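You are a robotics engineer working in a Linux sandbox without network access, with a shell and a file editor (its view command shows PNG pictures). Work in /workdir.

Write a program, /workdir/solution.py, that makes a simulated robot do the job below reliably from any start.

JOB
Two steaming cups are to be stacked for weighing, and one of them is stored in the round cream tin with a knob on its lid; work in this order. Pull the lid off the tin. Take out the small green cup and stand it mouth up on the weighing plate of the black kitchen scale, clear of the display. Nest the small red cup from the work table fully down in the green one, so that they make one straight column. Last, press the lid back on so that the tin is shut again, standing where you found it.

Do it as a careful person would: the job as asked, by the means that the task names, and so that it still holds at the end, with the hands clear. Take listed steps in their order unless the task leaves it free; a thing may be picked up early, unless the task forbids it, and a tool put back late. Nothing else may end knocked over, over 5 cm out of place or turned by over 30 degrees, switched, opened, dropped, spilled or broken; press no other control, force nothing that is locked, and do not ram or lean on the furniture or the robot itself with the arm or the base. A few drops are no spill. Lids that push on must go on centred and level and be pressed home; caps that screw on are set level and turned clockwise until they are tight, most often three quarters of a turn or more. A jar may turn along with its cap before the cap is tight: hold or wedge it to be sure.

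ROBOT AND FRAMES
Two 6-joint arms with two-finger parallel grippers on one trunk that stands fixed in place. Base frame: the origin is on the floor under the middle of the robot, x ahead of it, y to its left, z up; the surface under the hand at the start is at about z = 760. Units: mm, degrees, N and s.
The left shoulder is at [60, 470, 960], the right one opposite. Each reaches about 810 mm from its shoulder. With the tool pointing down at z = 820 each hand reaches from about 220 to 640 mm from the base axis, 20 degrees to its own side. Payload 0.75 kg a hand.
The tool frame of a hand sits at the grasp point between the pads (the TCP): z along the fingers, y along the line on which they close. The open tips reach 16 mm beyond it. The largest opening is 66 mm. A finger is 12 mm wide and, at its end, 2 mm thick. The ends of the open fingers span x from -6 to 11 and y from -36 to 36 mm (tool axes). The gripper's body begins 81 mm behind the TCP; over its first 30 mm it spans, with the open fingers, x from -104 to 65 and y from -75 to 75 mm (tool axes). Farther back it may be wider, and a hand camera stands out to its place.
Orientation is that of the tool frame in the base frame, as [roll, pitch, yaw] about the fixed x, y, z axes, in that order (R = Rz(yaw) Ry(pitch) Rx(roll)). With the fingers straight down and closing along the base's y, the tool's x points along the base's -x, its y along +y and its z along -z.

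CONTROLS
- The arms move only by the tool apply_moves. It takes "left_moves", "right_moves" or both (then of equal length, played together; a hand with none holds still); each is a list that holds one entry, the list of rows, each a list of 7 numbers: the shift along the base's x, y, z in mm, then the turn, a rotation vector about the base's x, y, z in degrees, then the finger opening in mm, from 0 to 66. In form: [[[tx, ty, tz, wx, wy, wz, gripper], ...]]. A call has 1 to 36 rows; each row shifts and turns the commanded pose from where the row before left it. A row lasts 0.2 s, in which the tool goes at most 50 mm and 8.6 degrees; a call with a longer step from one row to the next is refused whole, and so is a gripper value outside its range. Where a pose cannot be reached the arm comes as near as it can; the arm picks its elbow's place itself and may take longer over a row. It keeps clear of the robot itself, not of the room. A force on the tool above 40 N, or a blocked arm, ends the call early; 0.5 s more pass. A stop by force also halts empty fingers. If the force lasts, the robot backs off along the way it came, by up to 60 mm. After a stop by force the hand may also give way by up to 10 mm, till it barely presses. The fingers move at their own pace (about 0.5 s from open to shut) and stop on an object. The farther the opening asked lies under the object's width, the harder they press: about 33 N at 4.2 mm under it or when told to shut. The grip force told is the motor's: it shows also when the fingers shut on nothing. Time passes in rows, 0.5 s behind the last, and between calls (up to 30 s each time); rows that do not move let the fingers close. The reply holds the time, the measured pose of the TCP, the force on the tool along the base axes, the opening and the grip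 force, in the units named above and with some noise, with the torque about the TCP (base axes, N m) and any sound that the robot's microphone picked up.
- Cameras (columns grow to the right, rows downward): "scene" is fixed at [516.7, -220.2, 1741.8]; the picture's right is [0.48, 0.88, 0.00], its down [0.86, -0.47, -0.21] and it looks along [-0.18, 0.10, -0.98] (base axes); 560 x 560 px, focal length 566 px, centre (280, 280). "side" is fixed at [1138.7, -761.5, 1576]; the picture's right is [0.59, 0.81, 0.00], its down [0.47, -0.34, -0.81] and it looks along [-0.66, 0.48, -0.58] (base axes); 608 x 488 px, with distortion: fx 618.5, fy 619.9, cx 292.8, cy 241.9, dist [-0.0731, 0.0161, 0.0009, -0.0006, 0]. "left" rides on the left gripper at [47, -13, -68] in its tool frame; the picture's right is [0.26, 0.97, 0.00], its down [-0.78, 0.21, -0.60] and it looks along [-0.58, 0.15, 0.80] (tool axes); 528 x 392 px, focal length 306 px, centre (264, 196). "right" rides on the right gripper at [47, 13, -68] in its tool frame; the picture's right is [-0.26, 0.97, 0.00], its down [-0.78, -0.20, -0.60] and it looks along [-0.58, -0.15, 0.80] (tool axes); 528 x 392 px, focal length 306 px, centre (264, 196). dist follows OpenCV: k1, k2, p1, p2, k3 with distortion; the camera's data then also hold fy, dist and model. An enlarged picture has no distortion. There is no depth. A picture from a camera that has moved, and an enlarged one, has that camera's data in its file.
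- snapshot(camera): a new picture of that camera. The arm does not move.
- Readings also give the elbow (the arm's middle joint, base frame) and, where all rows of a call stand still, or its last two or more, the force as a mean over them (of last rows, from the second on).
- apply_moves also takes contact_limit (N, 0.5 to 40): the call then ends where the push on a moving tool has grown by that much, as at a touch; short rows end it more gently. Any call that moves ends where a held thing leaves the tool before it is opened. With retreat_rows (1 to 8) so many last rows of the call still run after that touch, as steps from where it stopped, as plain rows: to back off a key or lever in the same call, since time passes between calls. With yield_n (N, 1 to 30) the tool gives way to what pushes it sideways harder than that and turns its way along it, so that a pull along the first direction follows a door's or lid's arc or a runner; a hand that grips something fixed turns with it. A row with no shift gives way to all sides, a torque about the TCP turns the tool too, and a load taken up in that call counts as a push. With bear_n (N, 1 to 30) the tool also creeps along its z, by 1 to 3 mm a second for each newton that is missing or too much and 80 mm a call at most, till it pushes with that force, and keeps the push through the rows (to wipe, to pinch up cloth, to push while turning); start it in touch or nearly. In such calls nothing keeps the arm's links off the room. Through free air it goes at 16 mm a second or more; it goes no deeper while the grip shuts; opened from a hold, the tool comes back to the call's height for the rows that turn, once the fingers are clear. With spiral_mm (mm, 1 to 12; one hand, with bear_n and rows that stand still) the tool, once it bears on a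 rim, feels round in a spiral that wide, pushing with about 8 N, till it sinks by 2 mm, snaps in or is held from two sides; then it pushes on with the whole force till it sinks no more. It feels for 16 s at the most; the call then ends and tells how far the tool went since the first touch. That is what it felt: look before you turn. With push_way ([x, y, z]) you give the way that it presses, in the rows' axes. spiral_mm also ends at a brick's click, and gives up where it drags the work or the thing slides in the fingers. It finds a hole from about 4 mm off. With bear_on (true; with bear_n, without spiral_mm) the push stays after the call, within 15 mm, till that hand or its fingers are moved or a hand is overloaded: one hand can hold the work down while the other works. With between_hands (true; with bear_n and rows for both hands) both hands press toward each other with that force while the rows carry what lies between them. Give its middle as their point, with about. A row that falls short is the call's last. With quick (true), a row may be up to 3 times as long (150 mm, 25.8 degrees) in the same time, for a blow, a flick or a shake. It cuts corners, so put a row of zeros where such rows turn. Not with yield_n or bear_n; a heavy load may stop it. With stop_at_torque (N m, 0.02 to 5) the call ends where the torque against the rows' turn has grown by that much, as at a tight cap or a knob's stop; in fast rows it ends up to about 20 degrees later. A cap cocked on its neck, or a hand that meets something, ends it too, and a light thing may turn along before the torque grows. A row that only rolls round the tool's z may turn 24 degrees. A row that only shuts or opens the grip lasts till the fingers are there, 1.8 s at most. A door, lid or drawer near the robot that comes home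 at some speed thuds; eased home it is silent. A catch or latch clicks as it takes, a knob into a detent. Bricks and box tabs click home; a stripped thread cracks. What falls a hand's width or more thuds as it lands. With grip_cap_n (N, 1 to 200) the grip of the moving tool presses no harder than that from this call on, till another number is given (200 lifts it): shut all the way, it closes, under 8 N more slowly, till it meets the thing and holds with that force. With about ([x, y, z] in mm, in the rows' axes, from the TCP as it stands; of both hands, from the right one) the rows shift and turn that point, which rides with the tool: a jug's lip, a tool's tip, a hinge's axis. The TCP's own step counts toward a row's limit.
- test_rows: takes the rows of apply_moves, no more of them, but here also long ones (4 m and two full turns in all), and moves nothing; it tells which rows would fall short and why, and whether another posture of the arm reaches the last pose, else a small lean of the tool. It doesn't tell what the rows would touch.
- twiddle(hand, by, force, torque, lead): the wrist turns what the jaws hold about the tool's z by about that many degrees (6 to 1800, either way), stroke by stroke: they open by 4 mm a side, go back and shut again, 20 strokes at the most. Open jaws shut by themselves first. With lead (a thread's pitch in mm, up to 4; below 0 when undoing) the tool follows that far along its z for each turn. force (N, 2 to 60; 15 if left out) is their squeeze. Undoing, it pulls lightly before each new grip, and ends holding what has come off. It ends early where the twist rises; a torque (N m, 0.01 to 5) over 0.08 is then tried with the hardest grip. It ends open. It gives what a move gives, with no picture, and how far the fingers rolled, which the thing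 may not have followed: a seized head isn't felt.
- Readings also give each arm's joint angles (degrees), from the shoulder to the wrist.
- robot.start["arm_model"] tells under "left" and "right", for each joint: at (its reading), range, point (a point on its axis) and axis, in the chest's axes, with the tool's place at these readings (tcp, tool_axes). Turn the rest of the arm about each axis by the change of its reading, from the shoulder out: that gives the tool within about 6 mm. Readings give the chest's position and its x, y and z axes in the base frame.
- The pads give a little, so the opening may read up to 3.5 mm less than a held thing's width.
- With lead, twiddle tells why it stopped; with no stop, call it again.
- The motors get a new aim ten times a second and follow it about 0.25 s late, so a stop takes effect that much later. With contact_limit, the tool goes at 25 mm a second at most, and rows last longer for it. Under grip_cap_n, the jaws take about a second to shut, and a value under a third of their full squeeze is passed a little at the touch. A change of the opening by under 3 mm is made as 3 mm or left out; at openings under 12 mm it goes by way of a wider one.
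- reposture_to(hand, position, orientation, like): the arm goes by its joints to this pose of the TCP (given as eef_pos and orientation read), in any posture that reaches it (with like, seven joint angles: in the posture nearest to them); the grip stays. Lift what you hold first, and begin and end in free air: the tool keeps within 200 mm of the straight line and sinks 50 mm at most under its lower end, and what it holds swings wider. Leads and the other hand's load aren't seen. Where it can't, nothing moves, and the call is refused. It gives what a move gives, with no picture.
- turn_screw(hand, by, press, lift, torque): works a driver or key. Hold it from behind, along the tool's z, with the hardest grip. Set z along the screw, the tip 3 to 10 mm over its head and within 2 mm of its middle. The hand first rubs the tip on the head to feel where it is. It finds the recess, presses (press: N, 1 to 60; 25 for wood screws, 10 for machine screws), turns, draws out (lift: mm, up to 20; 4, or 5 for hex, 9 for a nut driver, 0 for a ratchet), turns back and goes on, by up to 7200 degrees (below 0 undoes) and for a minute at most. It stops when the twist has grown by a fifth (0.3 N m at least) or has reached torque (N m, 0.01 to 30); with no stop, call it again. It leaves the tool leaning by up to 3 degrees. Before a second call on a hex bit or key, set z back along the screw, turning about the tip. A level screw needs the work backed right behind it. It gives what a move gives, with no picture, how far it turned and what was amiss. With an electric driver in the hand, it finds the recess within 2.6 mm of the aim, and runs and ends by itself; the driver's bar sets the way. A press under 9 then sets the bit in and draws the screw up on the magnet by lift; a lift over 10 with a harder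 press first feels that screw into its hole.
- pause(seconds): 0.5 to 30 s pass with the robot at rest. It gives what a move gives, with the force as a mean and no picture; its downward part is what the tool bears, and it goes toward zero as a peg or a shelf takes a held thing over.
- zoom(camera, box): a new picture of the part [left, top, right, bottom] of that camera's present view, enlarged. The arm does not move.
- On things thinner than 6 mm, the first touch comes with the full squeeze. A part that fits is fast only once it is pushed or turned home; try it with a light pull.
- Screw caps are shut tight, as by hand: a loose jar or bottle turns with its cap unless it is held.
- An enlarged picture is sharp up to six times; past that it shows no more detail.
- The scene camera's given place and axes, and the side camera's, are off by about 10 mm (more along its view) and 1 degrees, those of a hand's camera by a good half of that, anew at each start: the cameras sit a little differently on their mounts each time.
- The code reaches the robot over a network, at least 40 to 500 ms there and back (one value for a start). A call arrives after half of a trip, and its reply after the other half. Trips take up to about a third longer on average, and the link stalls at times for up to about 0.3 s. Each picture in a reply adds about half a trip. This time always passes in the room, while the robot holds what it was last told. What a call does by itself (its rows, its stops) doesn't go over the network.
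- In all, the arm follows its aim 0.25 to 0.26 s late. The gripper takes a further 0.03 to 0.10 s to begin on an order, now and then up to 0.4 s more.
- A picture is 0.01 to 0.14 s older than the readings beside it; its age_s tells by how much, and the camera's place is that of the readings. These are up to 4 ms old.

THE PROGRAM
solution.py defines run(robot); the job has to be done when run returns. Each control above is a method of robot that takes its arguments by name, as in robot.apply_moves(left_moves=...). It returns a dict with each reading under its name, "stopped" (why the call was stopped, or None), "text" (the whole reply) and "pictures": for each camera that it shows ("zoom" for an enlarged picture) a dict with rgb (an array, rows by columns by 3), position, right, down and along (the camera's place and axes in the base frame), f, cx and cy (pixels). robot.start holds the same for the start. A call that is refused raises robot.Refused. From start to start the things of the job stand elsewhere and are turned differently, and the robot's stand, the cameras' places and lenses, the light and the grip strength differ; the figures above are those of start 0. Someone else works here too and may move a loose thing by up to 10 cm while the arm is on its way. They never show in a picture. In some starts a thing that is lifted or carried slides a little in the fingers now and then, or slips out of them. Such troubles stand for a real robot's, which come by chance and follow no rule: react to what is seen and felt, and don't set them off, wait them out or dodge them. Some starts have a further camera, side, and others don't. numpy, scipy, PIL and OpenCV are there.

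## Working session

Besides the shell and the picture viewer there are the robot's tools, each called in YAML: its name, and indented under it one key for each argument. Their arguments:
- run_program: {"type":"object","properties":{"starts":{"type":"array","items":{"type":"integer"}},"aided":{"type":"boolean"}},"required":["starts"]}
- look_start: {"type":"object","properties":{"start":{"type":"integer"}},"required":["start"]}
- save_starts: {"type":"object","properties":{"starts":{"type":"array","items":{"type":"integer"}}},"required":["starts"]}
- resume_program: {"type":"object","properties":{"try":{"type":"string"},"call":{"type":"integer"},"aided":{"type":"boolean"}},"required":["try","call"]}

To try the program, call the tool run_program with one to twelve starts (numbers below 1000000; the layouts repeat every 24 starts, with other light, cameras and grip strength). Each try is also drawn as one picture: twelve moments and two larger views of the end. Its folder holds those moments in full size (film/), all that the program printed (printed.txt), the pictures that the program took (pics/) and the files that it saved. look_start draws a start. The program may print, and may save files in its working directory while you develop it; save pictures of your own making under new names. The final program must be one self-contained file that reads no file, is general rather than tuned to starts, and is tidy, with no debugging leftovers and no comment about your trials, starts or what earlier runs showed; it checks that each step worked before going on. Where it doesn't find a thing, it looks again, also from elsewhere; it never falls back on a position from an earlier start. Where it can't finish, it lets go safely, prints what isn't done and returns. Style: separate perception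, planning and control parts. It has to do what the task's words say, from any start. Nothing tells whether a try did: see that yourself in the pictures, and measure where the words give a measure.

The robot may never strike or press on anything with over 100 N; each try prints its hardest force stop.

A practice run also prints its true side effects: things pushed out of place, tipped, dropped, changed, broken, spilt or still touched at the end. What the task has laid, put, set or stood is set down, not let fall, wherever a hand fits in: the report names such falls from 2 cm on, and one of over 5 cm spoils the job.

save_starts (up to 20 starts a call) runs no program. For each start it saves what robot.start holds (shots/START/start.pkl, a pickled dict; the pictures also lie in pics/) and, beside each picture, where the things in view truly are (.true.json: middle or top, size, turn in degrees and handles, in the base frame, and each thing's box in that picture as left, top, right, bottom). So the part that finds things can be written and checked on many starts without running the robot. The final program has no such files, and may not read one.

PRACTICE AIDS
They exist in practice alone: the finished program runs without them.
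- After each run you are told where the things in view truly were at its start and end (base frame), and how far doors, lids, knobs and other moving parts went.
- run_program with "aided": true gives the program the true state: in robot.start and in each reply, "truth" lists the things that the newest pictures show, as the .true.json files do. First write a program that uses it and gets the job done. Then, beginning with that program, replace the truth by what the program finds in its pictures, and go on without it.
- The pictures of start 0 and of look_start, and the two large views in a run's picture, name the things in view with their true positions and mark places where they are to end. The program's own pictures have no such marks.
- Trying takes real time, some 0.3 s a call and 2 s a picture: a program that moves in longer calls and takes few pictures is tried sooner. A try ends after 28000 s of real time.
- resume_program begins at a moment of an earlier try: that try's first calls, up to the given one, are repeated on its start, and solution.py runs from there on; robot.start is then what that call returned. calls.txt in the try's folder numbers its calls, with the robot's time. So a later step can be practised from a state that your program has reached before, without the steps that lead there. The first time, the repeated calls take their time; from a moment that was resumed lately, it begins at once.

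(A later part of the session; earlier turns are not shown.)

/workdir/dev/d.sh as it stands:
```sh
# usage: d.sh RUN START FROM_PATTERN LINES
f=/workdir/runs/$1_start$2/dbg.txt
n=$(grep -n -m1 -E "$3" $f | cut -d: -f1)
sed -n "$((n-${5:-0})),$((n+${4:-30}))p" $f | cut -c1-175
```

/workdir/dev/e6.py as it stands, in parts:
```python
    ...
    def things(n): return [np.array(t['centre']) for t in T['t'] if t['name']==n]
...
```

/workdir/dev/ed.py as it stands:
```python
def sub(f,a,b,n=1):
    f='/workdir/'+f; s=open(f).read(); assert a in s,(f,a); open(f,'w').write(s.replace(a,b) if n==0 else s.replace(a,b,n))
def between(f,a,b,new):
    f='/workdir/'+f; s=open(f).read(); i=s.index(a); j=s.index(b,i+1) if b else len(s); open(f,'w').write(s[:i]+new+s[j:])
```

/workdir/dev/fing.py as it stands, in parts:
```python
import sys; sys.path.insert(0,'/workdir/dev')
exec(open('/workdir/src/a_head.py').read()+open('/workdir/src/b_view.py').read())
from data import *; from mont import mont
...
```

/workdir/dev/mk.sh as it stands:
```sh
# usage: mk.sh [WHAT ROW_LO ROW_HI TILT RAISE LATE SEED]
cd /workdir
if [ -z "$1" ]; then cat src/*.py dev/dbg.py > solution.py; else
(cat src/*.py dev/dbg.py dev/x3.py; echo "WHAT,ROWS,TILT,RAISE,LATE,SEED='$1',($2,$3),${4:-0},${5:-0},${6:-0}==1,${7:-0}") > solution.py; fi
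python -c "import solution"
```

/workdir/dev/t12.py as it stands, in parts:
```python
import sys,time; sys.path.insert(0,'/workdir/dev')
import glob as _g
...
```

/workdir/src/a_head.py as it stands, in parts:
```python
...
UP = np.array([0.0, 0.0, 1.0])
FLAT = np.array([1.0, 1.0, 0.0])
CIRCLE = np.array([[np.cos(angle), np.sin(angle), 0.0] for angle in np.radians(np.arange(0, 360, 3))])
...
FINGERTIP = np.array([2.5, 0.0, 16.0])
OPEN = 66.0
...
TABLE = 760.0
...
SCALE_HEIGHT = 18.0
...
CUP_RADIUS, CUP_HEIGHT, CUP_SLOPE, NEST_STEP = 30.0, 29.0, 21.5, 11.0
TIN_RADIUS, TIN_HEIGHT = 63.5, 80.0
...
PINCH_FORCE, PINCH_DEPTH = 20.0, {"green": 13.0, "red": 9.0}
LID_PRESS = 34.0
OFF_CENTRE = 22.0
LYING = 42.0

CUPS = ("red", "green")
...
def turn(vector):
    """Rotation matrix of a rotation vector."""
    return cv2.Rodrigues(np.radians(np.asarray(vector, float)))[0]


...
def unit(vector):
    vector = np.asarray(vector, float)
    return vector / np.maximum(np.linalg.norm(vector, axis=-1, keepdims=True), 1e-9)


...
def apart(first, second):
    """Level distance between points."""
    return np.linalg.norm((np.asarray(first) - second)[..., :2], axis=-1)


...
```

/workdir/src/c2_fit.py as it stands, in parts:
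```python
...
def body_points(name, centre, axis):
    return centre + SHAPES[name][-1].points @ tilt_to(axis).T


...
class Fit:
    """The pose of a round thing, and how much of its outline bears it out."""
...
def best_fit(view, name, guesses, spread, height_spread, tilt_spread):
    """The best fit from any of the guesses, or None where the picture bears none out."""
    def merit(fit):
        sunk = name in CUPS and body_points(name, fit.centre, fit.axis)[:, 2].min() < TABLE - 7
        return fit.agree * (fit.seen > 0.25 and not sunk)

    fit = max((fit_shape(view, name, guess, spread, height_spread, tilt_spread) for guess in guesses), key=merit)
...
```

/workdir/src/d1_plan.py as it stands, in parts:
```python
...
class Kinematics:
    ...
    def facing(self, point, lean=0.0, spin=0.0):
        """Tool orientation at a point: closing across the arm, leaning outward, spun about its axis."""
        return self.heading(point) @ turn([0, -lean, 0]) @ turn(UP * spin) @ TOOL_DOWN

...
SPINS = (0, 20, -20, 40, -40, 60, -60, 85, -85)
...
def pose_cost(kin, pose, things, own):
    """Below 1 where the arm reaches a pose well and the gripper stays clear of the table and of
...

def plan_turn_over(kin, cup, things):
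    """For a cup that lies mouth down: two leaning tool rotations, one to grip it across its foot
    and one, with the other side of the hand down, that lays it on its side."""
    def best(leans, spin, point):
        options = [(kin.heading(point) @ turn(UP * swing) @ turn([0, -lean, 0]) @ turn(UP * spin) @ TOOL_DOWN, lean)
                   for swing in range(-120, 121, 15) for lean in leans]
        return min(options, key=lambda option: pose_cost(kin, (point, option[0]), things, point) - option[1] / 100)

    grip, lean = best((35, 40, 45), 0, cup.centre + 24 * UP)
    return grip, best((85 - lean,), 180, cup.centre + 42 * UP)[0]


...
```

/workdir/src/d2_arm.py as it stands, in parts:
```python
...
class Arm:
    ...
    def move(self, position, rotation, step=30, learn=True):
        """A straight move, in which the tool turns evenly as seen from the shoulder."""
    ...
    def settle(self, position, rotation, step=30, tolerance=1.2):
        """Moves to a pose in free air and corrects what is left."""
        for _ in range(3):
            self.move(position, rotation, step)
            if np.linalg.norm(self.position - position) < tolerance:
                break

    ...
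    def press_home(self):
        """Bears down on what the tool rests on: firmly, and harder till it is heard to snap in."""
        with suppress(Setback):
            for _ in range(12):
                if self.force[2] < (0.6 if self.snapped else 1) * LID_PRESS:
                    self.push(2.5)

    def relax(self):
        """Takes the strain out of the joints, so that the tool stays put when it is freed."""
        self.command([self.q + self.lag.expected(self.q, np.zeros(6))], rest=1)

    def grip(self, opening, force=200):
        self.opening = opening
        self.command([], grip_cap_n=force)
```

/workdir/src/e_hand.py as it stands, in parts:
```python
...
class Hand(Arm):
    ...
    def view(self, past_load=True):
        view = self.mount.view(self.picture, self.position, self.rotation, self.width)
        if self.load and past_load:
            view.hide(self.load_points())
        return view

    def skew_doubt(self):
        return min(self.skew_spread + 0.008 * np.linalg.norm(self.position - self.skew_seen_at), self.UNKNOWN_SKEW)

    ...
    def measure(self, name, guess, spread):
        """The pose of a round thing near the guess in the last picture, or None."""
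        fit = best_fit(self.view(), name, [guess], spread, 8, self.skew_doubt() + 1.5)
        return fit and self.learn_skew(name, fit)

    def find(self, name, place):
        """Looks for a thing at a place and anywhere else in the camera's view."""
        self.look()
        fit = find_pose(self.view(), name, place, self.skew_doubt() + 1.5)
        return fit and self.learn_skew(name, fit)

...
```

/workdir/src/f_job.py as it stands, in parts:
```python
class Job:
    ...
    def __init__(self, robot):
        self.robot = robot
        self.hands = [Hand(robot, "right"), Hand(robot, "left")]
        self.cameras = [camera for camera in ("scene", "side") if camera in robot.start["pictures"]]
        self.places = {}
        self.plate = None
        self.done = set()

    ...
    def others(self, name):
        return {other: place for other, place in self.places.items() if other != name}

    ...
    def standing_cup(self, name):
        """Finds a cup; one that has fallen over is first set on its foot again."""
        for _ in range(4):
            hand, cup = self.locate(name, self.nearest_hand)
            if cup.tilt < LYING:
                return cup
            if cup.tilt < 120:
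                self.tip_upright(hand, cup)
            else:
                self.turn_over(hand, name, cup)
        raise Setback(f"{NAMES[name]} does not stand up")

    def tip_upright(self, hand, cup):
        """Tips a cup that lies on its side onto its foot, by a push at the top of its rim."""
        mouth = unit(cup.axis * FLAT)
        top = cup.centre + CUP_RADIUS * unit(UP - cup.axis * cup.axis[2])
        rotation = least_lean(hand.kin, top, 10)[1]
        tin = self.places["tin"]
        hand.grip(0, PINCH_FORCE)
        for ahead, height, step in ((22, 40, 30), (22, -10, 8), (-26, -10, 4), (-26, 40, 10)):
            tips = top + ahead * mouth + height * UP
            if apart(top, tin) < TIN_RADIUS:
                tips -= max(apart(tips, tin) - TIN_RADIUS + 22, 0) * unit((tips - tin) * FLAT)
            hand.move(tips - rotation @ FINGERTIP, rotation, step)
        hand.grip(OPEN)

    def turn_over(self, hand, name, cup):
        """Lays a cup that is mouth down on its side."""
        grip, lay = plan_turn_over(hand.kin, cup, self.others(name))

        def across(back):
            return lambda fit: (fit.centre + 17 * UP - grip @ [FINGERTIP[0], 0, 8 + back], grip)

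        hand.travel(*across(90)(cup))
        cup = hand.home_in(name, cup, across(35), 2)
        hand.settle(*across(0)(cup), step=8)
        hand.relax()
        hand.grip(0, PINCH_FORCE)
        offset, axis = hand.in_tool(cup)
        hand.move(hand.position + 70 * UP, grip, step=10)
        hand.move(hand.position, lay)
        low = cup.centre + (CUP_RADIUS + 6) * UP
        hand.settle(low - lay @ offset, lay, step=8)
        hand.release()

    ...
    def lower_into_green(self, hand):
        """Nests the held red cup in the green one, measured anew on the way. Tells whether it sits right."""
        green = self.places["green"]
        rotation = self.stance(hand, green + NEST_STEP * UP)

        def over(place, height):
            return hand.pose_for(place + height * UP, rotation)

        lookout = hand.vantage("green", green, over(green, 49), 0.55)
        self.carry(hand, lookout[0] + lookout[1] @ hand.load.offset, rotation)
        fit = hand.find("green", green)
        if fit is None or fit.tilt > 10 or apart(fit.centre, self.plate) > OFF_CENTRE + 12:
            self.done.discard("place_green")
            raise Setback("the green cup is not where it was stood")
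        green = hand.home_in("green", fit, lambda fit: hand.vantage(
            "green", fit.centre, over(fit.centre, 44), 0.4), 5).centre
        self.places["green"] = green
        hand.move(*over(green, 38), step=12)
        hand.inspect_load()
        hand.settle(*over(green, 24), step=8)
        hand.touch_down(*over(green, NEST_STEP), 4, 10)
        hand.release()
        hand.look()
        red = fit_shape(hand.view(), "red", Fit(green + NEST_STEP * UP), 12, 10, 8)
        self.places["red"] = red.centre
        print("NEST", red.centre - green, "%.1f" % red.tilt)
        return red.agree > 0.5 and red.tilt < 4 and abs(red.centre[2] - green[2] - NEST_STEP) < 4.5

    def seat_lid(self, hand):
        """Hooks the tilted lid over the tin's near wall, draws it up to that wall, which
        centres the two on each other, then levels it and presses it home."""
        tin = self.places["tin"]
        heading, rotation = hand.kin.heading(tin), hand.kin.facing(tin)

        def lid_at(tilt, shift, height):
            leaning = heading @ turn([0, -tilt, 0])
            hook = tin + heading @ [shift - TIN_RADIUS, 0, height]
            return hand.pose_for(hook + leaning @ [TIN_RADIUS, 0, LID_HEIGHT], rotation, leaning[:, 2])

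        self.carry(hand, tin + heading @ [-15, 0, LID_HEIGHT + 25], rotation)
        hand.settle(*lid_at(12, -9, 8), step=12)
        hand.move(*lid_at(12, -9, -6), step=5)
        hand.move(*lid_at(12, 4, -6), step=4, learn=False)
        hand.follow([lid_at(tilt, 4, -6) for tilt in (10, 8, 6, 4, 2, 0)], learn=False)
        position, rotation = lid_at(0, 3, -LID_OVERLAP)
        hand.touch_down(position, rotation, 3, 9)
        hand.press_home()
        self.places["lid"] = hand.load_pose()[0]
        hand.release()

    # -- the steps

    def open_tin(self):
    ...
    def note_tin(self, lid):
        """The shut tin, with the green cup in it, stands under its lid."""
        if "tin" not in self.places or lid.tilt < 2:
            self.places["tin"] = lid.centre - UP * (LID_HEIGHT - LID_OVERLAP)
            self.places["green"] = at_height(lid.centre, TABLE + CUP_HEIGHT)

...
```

run_program:
  starts: [35,36,38,41]
  aided: true

```text
start 35: the program ran to its end; ended at 308 s after 199 calls; force stops 0; side effects: none; picture: runs/027_start35/film.png
truly, at the start (base frame, mm): sample tin middle [411.0, -160.0, 800.0], turned -90.0 degrees; kitchen scale pan top [429.0, 40.0, 778.0], turned -90.0 degrees; steaming cup middle [354.0, 194.0, 775.0], turned 66.0 degrees; lid middle [411.0, -160.0, 848.0], turned -90.0 degrees; kitchen scale tare button middle [325.0, -15.0, 779.0], slid to -0.0 (shut 0.0, open 2.0); kitchen scale middle [411.0, 40.0, 769.0], turned -90.0 degrees; raw noodle nest middle [367.0, 455.0, 769.0]
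truly, at the end (base frame, mm): sample tin middle [412.0, -159.0, 800.0], turned -90.0 degrees; steaming cup middle [432.0, 44.0, 793.0], turned -141.0 degrees; kitchen scale pan top [429.0, 40.0, 778.0], turned -90.0 degrees; steaming cup middle [432.0, 44.0, 804.0], turned 77.0 degrees; cup top [432.0, 44.0, 782.0], turned -141.0 degrees; raw noodle nest middle [307.0, 513.0, 769.0]; raw noodle nest middle [367.0, 455.0, 769.0]; die cap middle [420.0, 582.0, 797.0], turned -127.0 degrees; noodle press barrel middle [455.0, 555.0, 799.0], turned -127.0 degrees; raw noodle nest middle [323.0, 614.0, 769.0]; raw noodle nest middle [401.0, 577.0, 768.0]; mesh steaming mat middle [405.0, 556.0, 767.0], its own corners [[321.0, 707.0, 774.0], [269.0, 444.0, 774.0], [539.0, 462.0, 765.0], [543.0, 694.0, 773.0]], 100% lying open; bamboo tray middle [426.0, 549.0, 765.0], turned -57.0 degrees; noodle press plunger middle [489.0, 528.0, 800.0], turned -127.0 degrees; raw noodle nest middle [390.0, 672.0, 770.0]; lid middle [412.0, -159.0, 848.0], turned -90.0 degrees
truly, parts that move: kitchen scale tare button slides from 0 (shut) to 2 (open) mm: -0 at the start, -0 to -0 on the way, -0 at the end; dial turns from 0 (shut) to 355 (open) degrees: 0 at the start, 0 to 0 on the way, 0 at the end
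Trying DROP red [357.6 189.9 850.3] cup[432,46,793] cup[372,221,775] lid[441,-392,782] | forced | The job is done.

start 36: the program ran to its end; ended at 284 s after 213 calls; force stops 0; side effects: none; picture: runs/027_start36/film.png
truly, at the start (base frame, mm): sample tin middle [450.0, -279.0, 800.0], turned -90.0 degrees; kitchen scale pan top [468.0, -79.0, 778.0], turned -90.0 degrees; steaming cup middle [346.0, 103.0, 775.0], turned 21.0 degrees; lid middle [450.0, -279.0, 848.0], turned -90.0 degrees; kitchen scale middle [450.0, -79.0, 769.0], turned -90.0 degrees; kitchen scale tare button middle [364.0, -134.0, 779.0], slid to -0.0 (shut 0.0, open 2.0); raw noodle nest middle [317.0, 405.0, 769.0]
truly, at the end (base frame, mm): sample tin middle [452.0, -279.0, 800.0], turned -90.0 degrees; steaming cup middle [470.0, -81.0, 793.0], turned -68.0 degrees; kitchen scale pan top [468.0, -79.0, 778.0], turned -90.0 degrees; steaming cup middle [470.0, -81.0, 804.0], turned -36.0 degrees; cup top [470.0, -81.0, 782.0], turned -68.0 degrees; die cap middle [370.0, 532.0, 797.0], turned -127.0 degrees; noodle press barrel middle [405.0, 505.0, 799.0], turned -127.0 degrees; raw noodle nest middle [257.0, 463.0, 769.0]; raw noodle nest middle [351.0, 527.0, 768.0]; mesh steaming mat middle [355.0, 506.0, 767.0], its own corners [[271.0, 657.0, 774.0], [219.0, 394.0, 774.0], [490.0, 412.0, 765.0], [494.0, 644.0, 773.0]], 100% lying open; raw noodle nest middle [273.0, 564.0, 769.0]; raw noodle nest middle [317.0, 405.0, 769.0]; noodle press plunger middle [440.0, 478.0, 800.0], turned -127.0 degrees; bamboo tray middle [376.0, 499.0, 765.0], turned -57.0 degrees; lid middle [452.0, -279.0, 848.0], turned -88.0 degrees; raw noodle nest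 middle [340.0, 622.0, 770.0]
truly, parts that move: kitchen scale tare button slides from 0 (shut) to 2 (open) mm: -0 at the start, -0 to -0 on the way, -0 at the end
Trying DROP red [352.6 102.1 855.5] cup[471,-82,793] cup[385,72,775] | forced | The job is done.

start 38: the program ran to its end; ended at 427 s after 304 calls; force stops 0; side effects: none; picture: runs/027_start38/film.png
truly, at the start (base frame, mm): sample tin middle [450.0, -243.0, 800.0], turned -90.0 degrees; kitchen scale pan top [468.0, -43.0, 778.0], turned -90.0 degrees; steaming cup middle [369.0, 139.0, 775.0], turned -22.0 degrees; lid middle [450.0, -243.0, 848.0], turned -90.0 degrees; kitchen scale tare button middle [364.0, -98.0, 779.0], slid to -0.0 (shut 0.0, open 2.0); kitchen scale middle [450.0, -43.0, 769.0], turned -90.0 degrees
truly, at the end (base frame, mm): sample tin middle [452.0, -242.0, 800.0], turned -90.0 degrees; steaming cup middle [471.0, -46.0, 793.0], turned -74.0 degrees; kitchen scale pan top [468.0, -43.0, 778.0], turned -90.0 degrees; steaming cup middle [472.0, -46.0, 805.0], turned 39.0 degrees; cup top [471.0, -46.0, 782.0], turned -74.0 degrees; noodle press barrel middle [405.0, 555.0, 799.0], turned -127.0 degrees; raw noodle nest middle [317.0, 455.0, 769.0]; raw noodle nest middle [257.0, 513.0, 769.0]; noodle press plunger middle [440.0, 528.0, 800.0], turned -127.0 degrees; raw noodle nest middle [351.0, 577.0, 768.0]; mesh steaming mat middle [355.0, 556.0, 767.0], its own corners [[271.0, 707.0, 774.0], [219.0, 444.0, 774.0], [490.0, 462.0, 765.0], [494.0, 694.0, 773.0]], 100% lying open; bamboo tray middle [376.0, 549.0, 765.0], turned -57.0 degrees; lid middle [452.0, -242.0, 848.0], turned -88.0 degrees
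truly, parts that move: kitchen scale tare button slides from 0 (shut) to 2 (open) mm: -0 at the start, -0 to -0 on the way, -0 at the end; dial turns from 0 (shut) to 355 (open) degrees: 0 at the start, 0 to 0 on the way, 0 at the end
Trying DROP red [367.  138.4 862.7] cup[470,-49,793] cup[437,132,783]/61 | forced | the green cup is not where it was stood | stopped in row 3 (right hand): the held thing left the tool; the commanded p | The job is done.

start 41: the program ran to its end; ended at 294 s after 206 calls; force stops 0; side effects: none; picture: runs/027_start41/film.png
truly, at the start (base frame, mm): sample tin middle [450.0, -274.0, 800.0], turned -90.0 degrees; kitchen scale pan top [468.0, -74.0, 778.0], turned -90.0 degrees; steaming cup middle [430.0, 112.0, 775.0], turned 28.0 degrees; lid middle [450.0, -274.0, 848.0], turned -90.0 degrees; kitchen scale tare button middle [364.0, -129.0, 779.0], slid to -0.0 (shut 0.0, open 2.0); kitchen scale middle [450.0, -74.0, 769.0], turned -90.0 degrees
truly, at the end (base frame, mm): sample tin middle [451.0, -273.0, 800.0], turned -90.0 degrees; steaming cup middle [476.0, -63.0, 793.0], turned -81.0 degrees; kitchen scale pan top [468.0, -74.0, 778.0], turned -90.0 degrees; steaming cup middle [476.0, -63.0, 804.0], turned -28.0 degrees; cup top [476.0, -63.0, 782.0], turned -81.0 degrees; lid middle [451.0, -273.0, 848.0], turned -90.0 degrees
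truly, parts that move: kitchen scale tare button slides from 0 (shut) to 2 (open) mm: -0 at the start, -0 to -0 on the way, -0 at the end; dial turns from 0 (shut) to 355 (open) degrees: 0 at the start, 0 to 0 on the way, 0 at the end
Trying DROP red [429.5 104.7 845.1] cup[476,-62,793] cup[411,133,775] | forced | The job is done.
```

```bash
cd /workdir && sh dev/d.sh 027 38 DROP 110 | grep -v "^     fit.*BAD" | cut -c1-150
```

```text
Trying DROP red [367.  138.4 862.7] cup[470,-49,793] cup[437,132,783]/61
Trying again: forced
 #107 t=148 recover
#112 t=155 nest_red
 #112 t=155 locate red
     fit #116 red [452.2 139.8 783.3] d [  9.5  -6.8 -12.5] ax [37.3 31.9] /59 1.00 0.67 
     fit #120 red [449.2 141.4 786.2] d [ 0.1 -3.9 -9.6] ax [38.6 31.1] /60 1.00 0.88 
   at [449.2 141.4 786.2] /59.9 left skew [ 2.5 -0.6  0. ]  tin[450,-243,800] cup[470,-49,793] cup[437,132,783]/61 ale[450,-43,769] lid[440,-453,782]
 #120 t=173 tip_upright left
 #126 t=189 locate red
     fit #128 red [417.3 118.3 789.9] d [  2.3  -1.7 -12.1] ax [ 0.2 -0.5] /1 1.00 0.90 
   at [417.8 117.2 790.3] /0.1 left skew [ 2.3 -1.   0. ]  tin[450,-243,800] cup[470,-49,793] cup[416,115,775] ale[450,-43,769] lid[440,-453,782]
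 #128 t=191 take_cup red right
 #128 t=191 locate red
     fit #132 red [417.3 121.1 792.5] d [-0.5  3.9  2.3] ax [ 0.6 -1.5] /2 1.00 0.84 
     fit #132 red [417.3 121.1 792.6] d [-5.2 -6.4 -9.4] ax [ 0.7 -1.4] /2 1.00 0.80 
   at [418.5 118.2 790.2] /0.2 right skew [0.7 0.3 0. ]  tin[450,-243,800] cup[470,-49,793] cup[416,115,775] ale[450,-43,769]
     fit #136 red [412.5 121.7 789.2] d [-6.   3.6 -1. ] ax [-0.6  1. ] /1 0.72 0.65 
     fit #136 red [412.5 121.7 789.2] d [ 0. -0.  0.] ax [-0.6  1.1] /1 0.73 0.71 
     fit #138 red [412.8 121.5 790.2] d [ 0.2 -0.  -0.2] ax [0.2 0.2] /0 0.78 0.66 
     fit #138 red [412.7 121.7 790. ] d [-0.1  0.2 -0.2] ax [-0.   0.2] /0 0.78 0.74 
     fit #144 red [410.7 120.8 824.7] d [ 1.2  0.8 -1.6] ax [ -6.  -10.4] /12 0.57 0.84 
     fit #144 red [410.7 120.8 824.7] d [ 1.2  0.8 -1.5] ax [ -6.1 -10.5] /12 0.57 0.82 
   load [  3.  -25.8  18.4] [  1.  -21.8] w 1.8 tin[450,-243,800] cup[470,-49,793] cup[415,119,809]/12 ale[450,-43,769]
 #144 t=216 lower_into_green right
     fit #148 red [459.4 -37.9 859.7] d [ 0.1  0.3 -0.4] ax [-0.3  0.7] /1 0.57 0.82 
     fit #148 red [459.4 -37.9 859.7] d [ 0.2  0.3 -0.4] ax [-0.3  0.7] /1 0.57 0.82 
   load [  2.7 -25.9  18.9] [ -0. -22.] w 1.8 tin[450,-243,800] cup[470,-49,793] cup[460,-43,845]/3 ale[450,-43,769]
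     fit #149 green [469.3 -43.1 806.5] d [-3.6  3.1 -3.2] ax [-0.9 -0.3] /1 0.60 0.67 
     fit #149 green [469.3 -43.1 806.4] d [-5.7 -0.6  4.4] ax [-0.9 -0.2] /1 0.60 0.65 
     fit #149 green [469.3 -43.1 806.4] d [ 0.   0.  -0.1] ax [-1.  -0.2] /1 0.60 0.70 
     fit #149 green [474.9 -41.3 798.1] d [ 5.1  4.2 -2.3] ax [-4.1 -1.1] /4 0.64 0.62 
     fit #149 green [474.6 -41.5 798.8] d [ 2.6  6.2 -1.6] ax [-3.5 -1.5] /4 0.64 0.69 
     fit #149 green [473.5 -42.  801.7] d [-1.5  6.5  1.3] ax [-1.3 -4.7] /5 0.63 0.58 
     fit #149 green [462.1 -47.  826.2] d [-15.9   0.7  25.8] ax [  4.3 -16.5] /17 0.53 0.56 
     fit #149 green [465.1 -46.9 825.8] d [-15.1  -1.4  25.4] ax [ 15.1 -17.1] /23 0.58 0.63 
     fit #149 green [471.8 -43.7 814.8] d [-13.7  -1.2  19. ] ax [51.3  0.6] /64 0.56 0.52 
     fit #149 green [475.4 -38.5 806.2] d [-8.7 -1.3 10.4] ax [42.  23.2] /57 0.68 0.66 
     fit #149 green [471.9 -38.9 804.2] d [ 2.2 -5.5  8.4] ax [-26.7  32.9] /48 0.61 0.58 
     fit #149 green [481.6 -36.3 783.9] d [ 15.7   0.9 -11.9] ax [-40.1  26.4] /57 0.63 0.58 
     fit #149 green [465.6 -46.  802.7] d [-0.4  1.7  6.8] ax [-43.5 -32.6] /71 0.60 0.70 
     fit #149 green [473.9 -44.8 789.9] d [ 4.1  6.8 -5.9] ax [-37.8 -37.8] /69 0.69 0.58 
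     fit #149 green [469.5 -43.1 804. ] d [-5.7 -0.6 26. ] ax [-0.1 -1.4] /179 0.51 0.83 
Trying again: the green cup is not where it was stood
 #149 t=221 recover
     fit #151 red [460.2 -38.  874.7] d [ 0.1  0.1 -0.1] ax [-0.4  0.9] /1 0.57 0.82 
     fit #151 red [460.1 -38.  874.7] d [ 0.  0. -0.] ax [-0.4  0.9] /1 0.57 0.78 
   load [  2.7 -25.9  19. ] [ -0.1 -22.1] w 1.8 tin[450,-243,800] cup[470,-49,793] cup[460,-43,860]/3 ale[450,-43,769]
#151 t=225 place_green
 #151 t=225 set_down right
     fit #154 red [413.4 121.5 824.4] d [ 0.2 -0.1  0.1] ax [1.  0.2] /1 0.57 0.78 
     fit #154 red [413.4 121.5 824.4] d [ 0.2 -0.1  0.2] ax [1.  0.3] /1 0.57 0.84 
   load [  2.9 -26.1  18.9] [  0.5 -22.4] w 1.8 tin[450,-243,800] cup[470,-49,793] cup[414,117,809]/2 ale[450,-43,769]
   gap -0.0 F [2.6 5.5 6.9]
 #163 t=241 locate green
     fit #166 green [473.1 -45.5 809.2] d [ 0.2  0.7 -0.5] ax [-0.2 -0.2] /0 1.00 0.97 
     fit #166 green [473.1 -45.5 809.1] d [-11.9 -10.5   7.1] ax [-0.2 -0.2] /0 1.00 0.97 
   at [472.6 -45.9 808.8] /0.0 right skew [1.5 0.  0. ]  tin[450,-243,800] cup[470,-49,793] cup[414,117,775] ale[450,-43,769] lid[440,-453,782]
 #166 t=247 survey_plate green
     scale #168 (array([458.1, -47.3, 778. ]), 'ag 0.50')
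   plate [468.2 -45.7 778. ] tin[450,-243,800] cup[470,-49,793] cup[414,117,775] lid[440,-453,782]
#168 t=250 nest_red
 #168 t=250 locate red
     fit #170 red [414.6 118.5 791.2] d [ 2.4 -3.   1. ] ax [ 0.5 -0.4] /1 1.00 0.83 
     fit #170 red [414.7 118.4 791.1] d [ -0.3  -1.6 -10.9] ax [ 0.5 -0.6] /1 1.00 0.79 
   at [415.7 117.7 791.6] /0.1 left skew [ 2.4 -1.5  0. ]  tin[450,-243,800] cup[470,-49,793] cup[414,117,775] ale[450,-43,769] lid[440,-453,782]
 #170 t=254 take_cup red right
 #170 t=254 locate red
     fit #174 red [414.4 120.9 791.1] d [-1.3  3.2 -0.5] ax [ 0.9 -0.6] /1 1.00 0.73 
     fit #174 red [414.4 120.9 791.1] d [ -3.1  -6.6 -10.9] ax [ 0.9 -0.6] /1 1.00 0.73 
     fit #174 red [414.5 120.9 791.1] d [ 0.  0. -0.] ax [ 0.9 -0.6] /1 1.00 0.74 
   at [415.9 119.9 790.9] /0.3 right skew [0.7 0.1 0. ]  tin[450,-243,800] cup[470,-49,793] cup[414,117,775] ale[450,-43,769]
     fit #178 red [409.6 122.9 789.3] d [-6.3  3.1 -1.7] ax [-1.1  0.2] /1 0.71 0.73 
     fit #178 red [409.7 123.  789.5] d [0.1 0.1 0.2] ax [-0.9  0.7] /1 0.72 0.69 
     fit #180 red [410.1 122.7 788.6] d [ 0.3 -0.2  0.2] ax [0.4 0.3] /0 0.83 0.68 
     fit #180 red [410.1 122.7 788.5] d [ 0. -0. -0.] ax [0.4 0.1] /0 0.83 0.65 
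     fit #186 red [408.3 117.2 823.4] d [ 1.7 -0.9 -0.2] ax [ -4.6 -11.4] /12 0.57 0.75 
     fit #186 red [408.3 117.2 823.4] d [ 1.8 -0.9 -0.2] ax [ -4.6 -11.3] /12 0.57 0.75 
   load [  4.4 -25.7  16.7] [  2.8 -21.6] w 1.8 tin[450,-243,800] cup[470,-49,793] cup[413,115,809]/12 ale[450,-43,769]
 #186 t=279 lower_into_green right
     fit #190 red [517.6 -45.1 858.3] d [ 0.3  0.4 -0.4] ax [-0.1  1.3] /1 0.57 0.73 
     fit #190 red [517.6 -45.1 858.4] d [ 0.2  0.4 -0.3] ax [-0.1  1.3] /1 0.57 0.73 
   load [  4.1 -25.9  17.2] [  1.6 -21.9] w 1.8 tin[450,-243,800] cup[470,-49,793] cup[517,-50,844]/3 ale[450,-43,769]
     fit #191 green [469.7 -43.  807.3] d [-2.9  2.9 -1.6] ax [ 0.6 -0.2] /1 0.73 0.91 
     fit #191 green [469.7 -43.  807.3] d [-10.3 -13.    5.3] ax [ 0.6 -0.2] /1 0.73 0.92 
     fit #193 green [471.6 -42.9 804.8] d [ 1.6  0.3 -2.9] ax [-1.2 -2. ] /2 0.48 0.67 
     fit #193 green [469.2 -43.7 808.9] d [-2.4 -0.9  4.1] ax [-2.6 -2.8] /4 0.46 0.51 
     fit #195 green [473.8 -42.2 799. ] d [ 2.7  1.4 -4.2] ax [-0.9 -0.5] /1 0.43 0.64 
     fit #195 green [473.6 -42.3 799.3] d [-0.3 -0.1  0.3] ax [-1.1 -0.4] /1 0.43 0.69 
     fit #197 red [473.1 -41.6 839.7] d [ 0.1 -0.1 -0.1] ax [ 0.2 -0.4] /0 0.57 0.69 
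     fit #197 red [473.  -41.6 839.7] d [ 0.1 -0.1 -0. ] ax [ 0.2 -0.4] /0 0.57 0.69 
   load [  4.2 -26.   17.3] [  1.8 -22. ] w 1.8 tin[450,-243,800] cup[470,-49,793] cup[474,-47,828]/1 ale[450,-43,769]
   gap 6.8 F [-10.1 -14.1   7.5]
     fit #205 red [474.4 -40.7 818. ] d [1.1 1.7 8.5] ax [-0.4  0.7] /1 1.00 0.72 
NEST [ 1.1  1.7 19.5] 0.8
#205 t=300 nest_red
 #205 t=300 locate red
     fit #207 red [476.3 -46.4 818.8] d [ 1.9 -5.7  0.8] ax [-0.1  1.6] /2 1.00 0.80 
     fit #207 red [476.4 -46.4 818.8] d [-21.1 -13.9  16.8] ax [-0.1  1.6] /2 1.00 0.79 
```

```bash
cd /workdir && cat > /tmp/e1.py <<'EOF'
import sys; sys.path.insert(0,'/workdir/dev')
from ed import *
sub('src/c2_fit.py','''        sunk = name in CUPS and body_points(name, fit.centre, fit.axis)[:, 2].min() < TABLE - 7
        return fit.agree * (fit.seen > 0.25 and not sunk)
''','''        lowest = body_points(name, fit.centre, fit.axis)[:, 2].min() - TABLE
        unreal = name in CUPS and (lowest < -7 or fit.tilt > MOUTH_DOWN and lowest > SCALE_HEIGHT + 5)
        return fit.agree * (fit.seen > 0.25 and not unreal)
''')
sub('src/a_head.py','LYING = 42.0','LYING, MOUTH_DOWN = 42.0, 120.0')
sub('src/f_job.py','cup.tilt < 120','cup.tilt < MOUTH_DOWN')
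sub('src/e_hand.py','''        """The pose of a round thing near the guess in the last picture, or None."""
        fit = best_fit(self.view(), name, [guess], spread, 8, self.skew_doubt() + 1.5)
''','''        """The pose of a round thing near the guess in the last picture, or None. What is partly
        hidden by a load tells its distance poorly, so there the guessed height counts for more."""
        fit = best_fit(self.view(), name, [guess], spread, 1.5 if self.load else 8, self.skew_doubt() + 1.5)
''')
sub('src/f_job.py','''        fit = hand.find("green", green)
        if fit is None or fit.tilt > 10 or apart''','''        fit = hand.measure("green", Fit(green), 22)
        if fit is None or apart''')
sub('src/f_job.py','''        return red.agree > 0.5 and red.tilt < 4 and abs(red.centre[2] - green[2] - NEST_STEP) < 4.5''','''        return red.agree > 0.5 and red.tilt < 4 and apart(red.centre, green) < 12 and abs(red.centre[2] - green[2] - NEST_STEP) < 6''')
EOF
python /tmp/e1.py && sh dev/mk.sh green 5 16 45 10
```

```text
(no output)
```

run_program:
  starts: [24,25,26,27,28]
  aided: true

```text
start 24: the program ran to its end; ended at 421 s after 305 calls; force stops 0; side effects: none; picture: runs/028_start24/film.png
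truly, at the start (base frame, mm): sample tin middle [526.0, -360.0, 800.0], turned -90.0 degrees; kitchen scale pan top [544.0, -160.0, 778.0], turned -90.0 degrees; steaming cup middle [403.0, 39.0, 775.0], turned -106.0 degrees; lid middle [526.0, -360.0, 848.0], turned -90.0 degrees; kitchen scale tare button middle [440.0, -215.0, 779.0], slid to -0.0 (shut 0.0, open 2.0); raw noodle nest middle [317.0, 255.0, 769.0]; kitchen scale middle [526.0, -160.0, 769.0], turned -90.0 degrees; raw noodle nest middle [257.0, 313.0, 769.0]; noodle press plunger middle [439.0, 328.0, 800.0], turned -127.0 degrees; noodle press barrel middle [405.0, 355.0, 799.0], turned -127.0 degrees
truly, at the end (base frame, mm): sample tin middle [530.0, -402.0, 800.0], turned -92.0 degrees; steaming cup middle [545.0, -165.0, 793.0], turned -57.0 degrees; kitchen scale pan top [544.0, -160.0, 778.0], turned -90.0 degrees; steaming cup middle [545.0, -165.0, 804.0], turned -148.0 degrees; cup top [545.0, -165.0, 782.0], turned -57.0 degrees; lid middle [530.0, -402.0, 848.0], turned -91.0 degrees; noodle press barrel middle [405.0, 355.0, 799.0], turned -127.0 degrees; mesh steaming mat middle [355.0, 356.0, 767.0], its own corners [[271.0, 507.0, 774.0], [219.0, 244.0, 774.0], [489.0, 262.0, 765.0], [493.0, 494.0, 773.0]], 100% lying open; bamboo tray middle [376.0, 349.0, 765.0], turned -57.0 degrees; raw noodle nest middle [257.0, 313.0, 769.0]; noodle press plunger middle [439.0, 328.0, 800.0], turned -127.0 degrees; raw noodle nest middle [317.0, 255.0, 769.0]; kitchen scale tare button middle [440.0, -215.0, 779.0], slid to -0.0 (shut 0.0, open 2.0)
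truly, parts that move: kitchen scale tare button slides from 0 (shut) to 2 (open) mm: -0 at the start, -0 to -0 on the way, -0 at the end; dial turns from 0 (shut) to 355 (open) degrees: 0 at the start, 0 to 0 on the way, 0 at the end
Trying DROP green [ 532.3 -285.7  901.1] cup[529,-273,783]/71 cup[403,39,775] lid[573,-584 | forced | The job is done.

start 25: the program ran to its end; ended at 315 s after 229 calls; force stops 0; side effects: none; picture: runs/028_start25/film.png
truly, at the start (base frame, mm): sample tin middle [546.0, -360.0, 800.0], turned -90.0 degrees; kitchen scale pan top [564.0, -160.0, 778.0], turned -90.0 degrees; steaming cup middle [495.0, 14.0, 775.0], turned -45.0 degrees; lid middle [546.0, -360.0, 848.0], turned -90.0 degrees; kitchen scale tare button middle [460.0, -215.0, 779.0], slid to -0.0 (shut 0.0, open 2.0); raw noodle nest middle [317.0, 255.0, 769.0]; kitchen scale middle [546.0, -160.0, 769.0], turned -90.0 degrees; raw noodle nest middle [257.0, 313.0, 769.0]; noodle press plunger middle [439.0, 328.0, 800.0], turned -127.0 degrees; noodle press barrel middle [405.0, 355.0, 799.0], turned -127.0 degrees
truly, at the end (base frame, mm): sample tin middle [549.0, -361.0, 800.0], turned -91.0 degrees; steaming cup middle [575.0, -151.0, 793.0], turned 27.0 degrees; kitchen scale pan top [564.0, -160.0, 778.0], turned -90.0 degrees; steaming cup middle [575.0, -151.0, 805.0], turned -86.0 degrees; cup top [575.0, -151.0, 782.0], turned 27.0 degrees; noodle press barrel middle [405.0, 355.0, 799.0], turned -127.0 degrees; mesh steaming mat middle [355.0, 356.0, 767.0], its own corners [[271.0, 507.0, 774.0], [219.0, 244.0, 774.0], [489.0, 262.0, 765.0], [493.0, 494.0, 773.0]], 100% lying open; lid middle [549.0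, -361.0, 848.0], turned -66.0 degrees; bamboo tray middle [376.0, 349.0, 765.0], turned -57.0 degrees; raw noodle nest middle [257.0, 313.0, 769.0]; noodle press plunger middle [439.0, 328.0, 800.0], turned -127.0 degrees; raw noodle nest middle [317.0, 255.0, 769.0]; kitchen scale tare button middle [460.0, -215.0, 779.0], slid to -0.0 (shut 0.0, open 2.0)
truly, parts that move: kitchen scale tare button slides from 0 (shut) to 2 (open) mm: -0 at the start, -0 to -0 on the way, -0 at the end; dial turns from 0 (shut) to 355 (open) degrees: 0 at the start, 0 to 0 on the way, 0 at the end
Trying DROP green [ 549.9 -353.7  847.3] cup[532,-383,779] cup[495,14,775] lid[560,-609,78 | forced | stopped in row 8 (right hand): the held thing left the tool; the commanded p | The job is done.

start 26: the program ran to its end; ended at 252 s after 199 calls; force stops 0; side effects: none; picture: runs/028_start26/film.png
truly, at the start (base frame, mm): sample tin middle [450.0, -245.0, 800.0], turned -90.0 degrees; kitchen scale pan top [468.0, -45.0, 778.0], turned -90.0 degrees; steaming cup middle [513.0, 185.0, 775.0], turned 84.0 degrees; lid middle [450.0, -245.0, 848.0], turned -90.0 degrees; kitchen scale tare button middle [364.0, -100.0, 779.0], slid to -0.0 (shut 0.0, open 2.0); kitchen scale middle [450.0, -45.0, 769.0], turned -90.0 degrees
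truly, at the end (base frame, mm): sample tin middle [459.0, -240.0, 800.0], turned -90.0 degrees; steaming cup middle [472.0, -46.0, 793.0], turned -141.0 degrees; kitchen scale pan top [468.0, -45.0, 778.0], turned -90.0 degrees; steaming cup middle [472.0, -46.0, 804.0], turned 132.0 degrees; cup top [472.0, -46.0, 782.0], turned -141.0 degrees; noodle press barrel middle [405.0, 555.0, 799.0], turned -127.0 degrees; raw noodle nest middle [317.0, 455.0, 769.0]; raw noodle nest middle [257.0, 513.0, 769.0]; noodle press plunger middle [439.0, 528.0, 800.0], turned -127.0 degrees; mesh steaming mat middle [355.0, 556.0, 767.0], its own corners [[271.0, 707.0, 774.0], [219.0, 444.0, 774.0], [489.0, 462.0, 765.0], [493.0, 694.0, 773.0]], 100% lying open; bamboo tray middle [376.0, 549.0, 765.0], turned -57.0 degrees; lid middle [459.0, -240.0, 848.0], turned -90.0 degrees
truly, parts that move: kitchen scale tare button slides from 0 (shut) to 2 (open) mm: -0 at the start, -0 to -0 on the way, -0 at the end; dial turns from 0 (shut) to 355 (open) degrees: 0 at the start, 0 to 0 on the way, 0 at the end
Trying DROP green [ 456.6 -172.7  898.3] cup[472,-234,779] cup[513,185,775] lid[441,-452,7 | forced | The job is done.

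start 27: the program ran to its end; ended at 312 s after 208 calls; force stops 0; side effects: none; picture: runs/028_start27/film.png
truly, at the start (base frame, mm): sample tin middle [338.0, -110.0, 800.0], turned -90.0 degrees; kitchen scale pan top [356.0, 90.0, 778.0], turned -90.0 degrees; steaming cup middle [314.0, 236.0, 775.0], turned 65.0 degrees; lid middle [338.0, -110.0, 848.0], turned -90.0 degrees; kitchen scale middle [338.0, 90.0, 769.0], turned -90.0 degrees; kitchen scale tare button middle [252.0, 35.0, 779.0], slid to -0.0 (shut 0.0, open 2.0); raw noodle nest middle [317.0, 505.0, 769.0]; oil brush middle [750.0, 190.0, 766.0], turned -82.0 degrees; noodle press plunger middle [440.0, 578.0, 800.0], turned -127.0 degrees
truly, at the end (base frame, mm): sample tin middle [345.0, -102.0, 800.0], turned -91.0 degrees; steaming cup middle [354.0, 93.0, 793.0], turned -142.0 degrees; kitchen scale pan top [356.0, 90.0, 778.0], turned -90.0 degrees; steaming cup middle [354.0, 93.0, 805.0], turned 59.0 degrees; cup top [354.0, 93.0, 782.0], turned -142.0 degrees; raw noodle nest middle [317.0, 505.0, 769.0]; noodle press barrel middle [405.0, 605.0, 799.0], turned -127.0 degrees; raw noodle nest middle [257.0, 563.0, 769.0]; die cap middle [370.0, 632.0, 797.0], turned -127.0 degrees; noodle press plunger middle [440.0, 578.0, 800.0], turned -127.0 degrees; mesh steaming mat middle [355.0, 606.0, 767.0], its own corners [[271.0, 757.0, 774.0], [219.0, 494.0, 774.0], [490.0, 512.0, 765.0], [494.0, 744.0, 773.0]], 100% lying open; bamboo tray middle [376.0, 599.0, 765.0], turned -57.0 degrees; raw noodle nest middle [351.0, 627.0, 768.0]; raw noodle nest middle [273.0, 664.0, 769.0]; raw noodle nest middle [340.0, 722.0, 770.0]; raw noodle nest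 middle [433.0, 721.0, 770.0]
truly, parts that move: kitchen scale tare button slides from 0 (shut) to 2 (open) mm: -0 at the start, -0 to -0 on the way, -0 at the end; dial turns from 0 (shut) to 355 (open) degrees: 0 at the start, 0 to 0 on the way, 0 at the end
Trying DROP green [ 345.3 -100.1  870.3] cup[329,-86,779] cup[314,236,775] lid[380,-339,78 | forced | The job is done.

start 28: the program ran to its end; ended at 286 s after 207 calls; force stops 0; side effects: none; picture: runs/028_start28/film.png
truly, at the start (base frame, mm): sample tin middle [411.0, -160.0, 800.0], turned -90.0 degrees; kitchen scale pan top [429.0, 40.0, 778.0], turned -90.0 degrees; steaming cup middle [470.0, 184.0, 775.0], turned -154.0 degrees; lid middle [411.0, -160.0, 848.0], turned -90.0 degrees; kitchen scale middle [411.0, 40.0, 769.0], turned -90.0 degrees; kitchen scale tare button middle [325.0, -15.0, 779.0], slid to -0.0 (shut 0.0, open 2.0); raw noodle nest middle [367.0, 455.0, 769.0]; dial middle [801.0, -270.0, 808.0], turned to 0.0 degrees (shut 0.0, open 355.0); raw noodle nest middle [307.0, 513.0, 769.0]
truly, at the end (base frame, mm): sample tin middle [412.0, -158.0, 800.0], turned -90.0 degrees; steaming cup middle [434.0, 43.0, 793.0], turned 168.0 degrees; kitchen scale pan top [429.0, 40.0, 778.0], turned -90.0 degrees; steaming cup middle [434.0, 43.0, 805.0], turned -127.0 degrees; cup top [434.0, 43.0, 782.0], turned 168.0 degrees; raw noodle nest middle [307.0, 513.0, 769.0]; raw noodle nest middle [367.0, 455.0, 769.0]; die cap middle [420.0, 582.0, 797.0], turned -127.0 degrees; noodle press barrel middle [455.0, 555.0, 799.0], turned -127.0 degrees; raw noodle nest middle [323.0, 614.0, 769.0]; raw noodle nest middle [401.0, 577.0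, 768.0]; mesh steaming mat middle [405.0, 556.0, 767.0], its own corners [[321.0, 707.0, 774.0], [269.0, 444.0, 774.0], [539.0, 462.0, 765.0], [543.0, 694.0, 773.0]], 100% lying open; bamboo tray middle [426.0, 549.0, 765.0], turned -57.0 degrees; noodle press plunger middle [489.0, 528.0, 800.0], turned -127.0 degrees; raw noodle nest middle [390.0, 672.0, 770.0]; raw noodle nest middle [482.0, 671.0, 770.0]
truly, parts that move: kitchen scale tare button slides from 0 (shut) to 2 (open) mm: -0 at the start, -0 to -0 on the way, -0 at the end; dial turns from 0 (shut) to 355 (open) degrees: 0 at the start, 0 to 0 on the way, 0 at the end
Trying DROP green [ 417.5 -154.3  903.8] cup[388,-147,779] cup[470,184,775] lid[452,-378,7 | forced | The job is done.
```

```bash
cd /workdir && sh dev/d.sh 028 24 DROP 200 | grep -v "^     fit" | cut -c1-170 | head -48
```

```text
Trying DROP green [ 532.3 -285.7  901.1] cup[529,-273,783]/71 cup[403,39,775] lid[573,-584,782]
Trying again: forced
 #71 t=93 recover
#76 t=101 place_green
 #76 t=101 locate green
   at [ 532.7 -285.2  786.2] /73.4 right skew [ 1.5 -0.7  0. ]  tin[526,-360,800] cup[529,-273,783]/71 cup[403,39,775] ale[526,-160,769] lid[573,-584,782]
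 #78 t=104 tip_upright right
 #84 t=120 locate green
   at [ 535.9 -271.   792.1] /48.4 right skew [ 1.5 -0.7  0. ]  tin[523,-397,800] cup[532,-261,783]/47 cup[403,39,775] ale[526,-160,769] lid[573,-584,782]
 #86 t=122 tip_upright right
 #92 t=138 locate green
   at [ 537.4 -245.9  809. ] /0.1 right skew [ 1.3 -0.2  0. ]  tin[523,-397,800] cup[535,-245,793] cup[403,39,775] ale[526,-160,769] lid[573,-584,782]
 #95 t=141 survey_plate green
     scale #97 (array([ 526.8, -152.9,  778. ]), 'ag 0.81')
   plate [ 544.2 -161.2  778. ] tin[523,-397,800] cup[535,-245,793] cup[403,39,775] lid[573,-584,782]
 #97 t=144 take_cup green right
 #97 t=144 locate green
   at [ 536.  -245.8  808.8] /0.1 right skew [ 1.3 -0.1  0. ]  tin[523,-397,800] cup[535,-245,793] cup[403,39,775] ale[526,-160,769] lid[573,-584,782]
   load [ -0.6 -25.8  12.7] [ -3.  -21.7] w 1.9 tin[523,-397,800] cup[539,-240,826]/4 cup[403,39,775] ale[526,-160,769]
 #113 t=163 set_down right
   load [ -0.6 -25.9  13. ] [ -3.  -21.9] w 1.9 tin[523,-397,800] cup[542,-162,821]/2 cup[403,39,775] ale[526,-160,769]
   gap -4.6 F [1.1 1.8 9.6]
#126 t=180 place_green
 #126 t=180 locate green
   at [ 543.8 -164.8  808.2] /1.0 right skew [1.1 0.7 0. ]  tin[523,-397,800] cup[545,-163,793] cup[403,39,775] ale[526,-160,769]
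 #128 t=182 survey_plate green
     scale #130 (array([ 526.8, -152.5,  778. ]), 'ag 0.86')
   plate [ 540.6 -162.3  778. ] tin[523,-397,800] cup[545,-163,793] cup[403,39,775] lid[573,-584,782]
#130 t=185 nest_red
 #130 t=185 locate red
   at [405.4  41.4 787.2] /0.3 left skew [-2.3 -0.3  0. ]  tin[523,-397,800] cup[545,-163,793] cup[403,39,775] ale[526,-160,769] lid[573,-584,782]
 #138 t=197 take_cup red right
 #138 t=197 locate red
   at [405.3  38.1 788.2] /0.3 right skew [ 0.5 -0.1  0. ]  tin[523,-397,800] cup[545,-163,793] cup[403,39,775] ale[526,-160,769]
   load [  2.1 -26.   17.3] [ -0.5 -21.4] w 4.2 tin[523,-397,800] cup[545,-163,793] cup[402,40,806]/1 ale[526,-160,769]
 #155 t=223 lower_into_green right
   load [  1.9 -26.1  18.6] [ -0.6 -21.8] w 4.2 tin[523,-397,800] cup[545,-163,793] cup[558,-168,843]/1 ale[526,-160,769]
   load [  2.  -26.2  18.7] [ -0.2 -21.9] w 4.2 tin[523,-397,800] cup[545,-163,793] cup[542,-164,828]/1 ale[526,-160,769]
   gap -2.4 F [-1.7 -0.5  9.8]
NEST [-0.5 -1.7 10.6] 2.1
#175 t=246 shut_tin
 #175 t=246 locate lid
   at [ 573.  -586.   798.6] /0.0 right skew [0.7 0.1 0. ]  tin[523,-397,800] cup[545,-165,793] cup[545,-165,804]/1 lid[573,-584,782]
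SHUT [  46.6 -225.3  -66.6] 0.0
 #178 t=253 locate tin
   at [ 528.7 -402.2  839.8] /2.4 right skew [-0.2 -1.5  0. ]  tin[523,-397,800] cup[545,-165,793] cup[545,-165,804]/1 lid[573,-584,782] ale[526,-160,769]
 #190 t=274 locate_tin right
 #192 t=276 locate lid
```

```bash
cd /workdir && cat > /tmp/e1.py <<'EOF'
import sys; sys.path.insert(0,'/workdir/dev')
from ed import *
sub('src/d1_plan.py','''def plan_turn_over(''','''def plan_tipping(kin, cup, things):
    """For a cup on its side: the tool rotation, and the places before and after a push at the top of
    its rim, which tips it onto its foot."""
    top, tin = cup.centre + CUP_RADIUS * unit(UP - cup.axis * cup.axis[2]), things["tin"]
    path = [top + ahead * unit(cup.axis * FLAT) - 10 * UP for ahead in (15, -26)]
    in_tin = apart(top, tin) < TIN_RADIUS
    if in_tin:
        path = [tips - max(apart(tips, tin) - TIN_RADIUS + 22, 0) * unit((tips - tin) * FLAT) for tips in path]
    options = [(turn(lean * about) @ kin.facing(top, spin=spin), lean) for spin in SPINS
               for lean in ((0,) if in_tin else (0, 12, 24)) for about in CIRCLE[::15 if lean else 120]]
    rotation = min(options, key=lambda option: option[1] / 150 + max(
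        pose_cost(kin, (tips - option[0] @ FINGERTIP, option[0]), things, top) for tips in path))[0]
    return rotation, *(tips - rotation @ FINGERTIP for tips in path)


def plan_turn_over(''')
between('src/f_job.py','    def tip_upright(','    def turn_over(','''    def tip_upright(self, hand, name, cup):
        """Tips a cup that lies on its side onto its foot."""
        rotation, before, after = plan_tipping(hand.kin, cup, self.others(name))
        back = -55 * rotation[:, 2]
        hand.move(before + back, rotation)
        hand.grip(0, PINCH_FORCE)
        hand.settle(before + back / 2, rotation, step=10)
        hand.move(before, rotation, step=6)
        hand.move(after, rotation, step=4)
        hand.move(after + back, rotation, step=10)
        hand.grip(OPEN)

''')
sub('src/f_job.py','self.tip_upright(hand, cup)','self.tip_upright(hand, name, cup)')
sub('src/f_job.py','''        hand.press_home()
        self.places["lid"]''','''        hand.press_home()
        if hand.snapped and apart(tin, self.tin_found) > TIN_LEEWAY:
            hand.relax()
            hand.move(hand.position + (self.tin_found - tin) * FLAT, hand.rotation, step=5, learn=False)
            hand.press_home()
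        self.places["lid"]''')
sub('src/f_job.py','''        self.plate = None
''','''        self.plate = self.tin_found = None
''')
sub('src/f_job.py','''            self.places["tin"] = lid.centre - UP''','''            self.places["tin"] = self.tin_found = lid.centre - UP''')
sub('src/a_head.py','OFF_CENTRE = 22.0','OFF_CENTRE, TIN_LEEWAY = 22.0, 10.0')
EOF
python /tmp/e1.py && sh dev/mk.sh green 13 16 45 10
```

```text
(no output)
```

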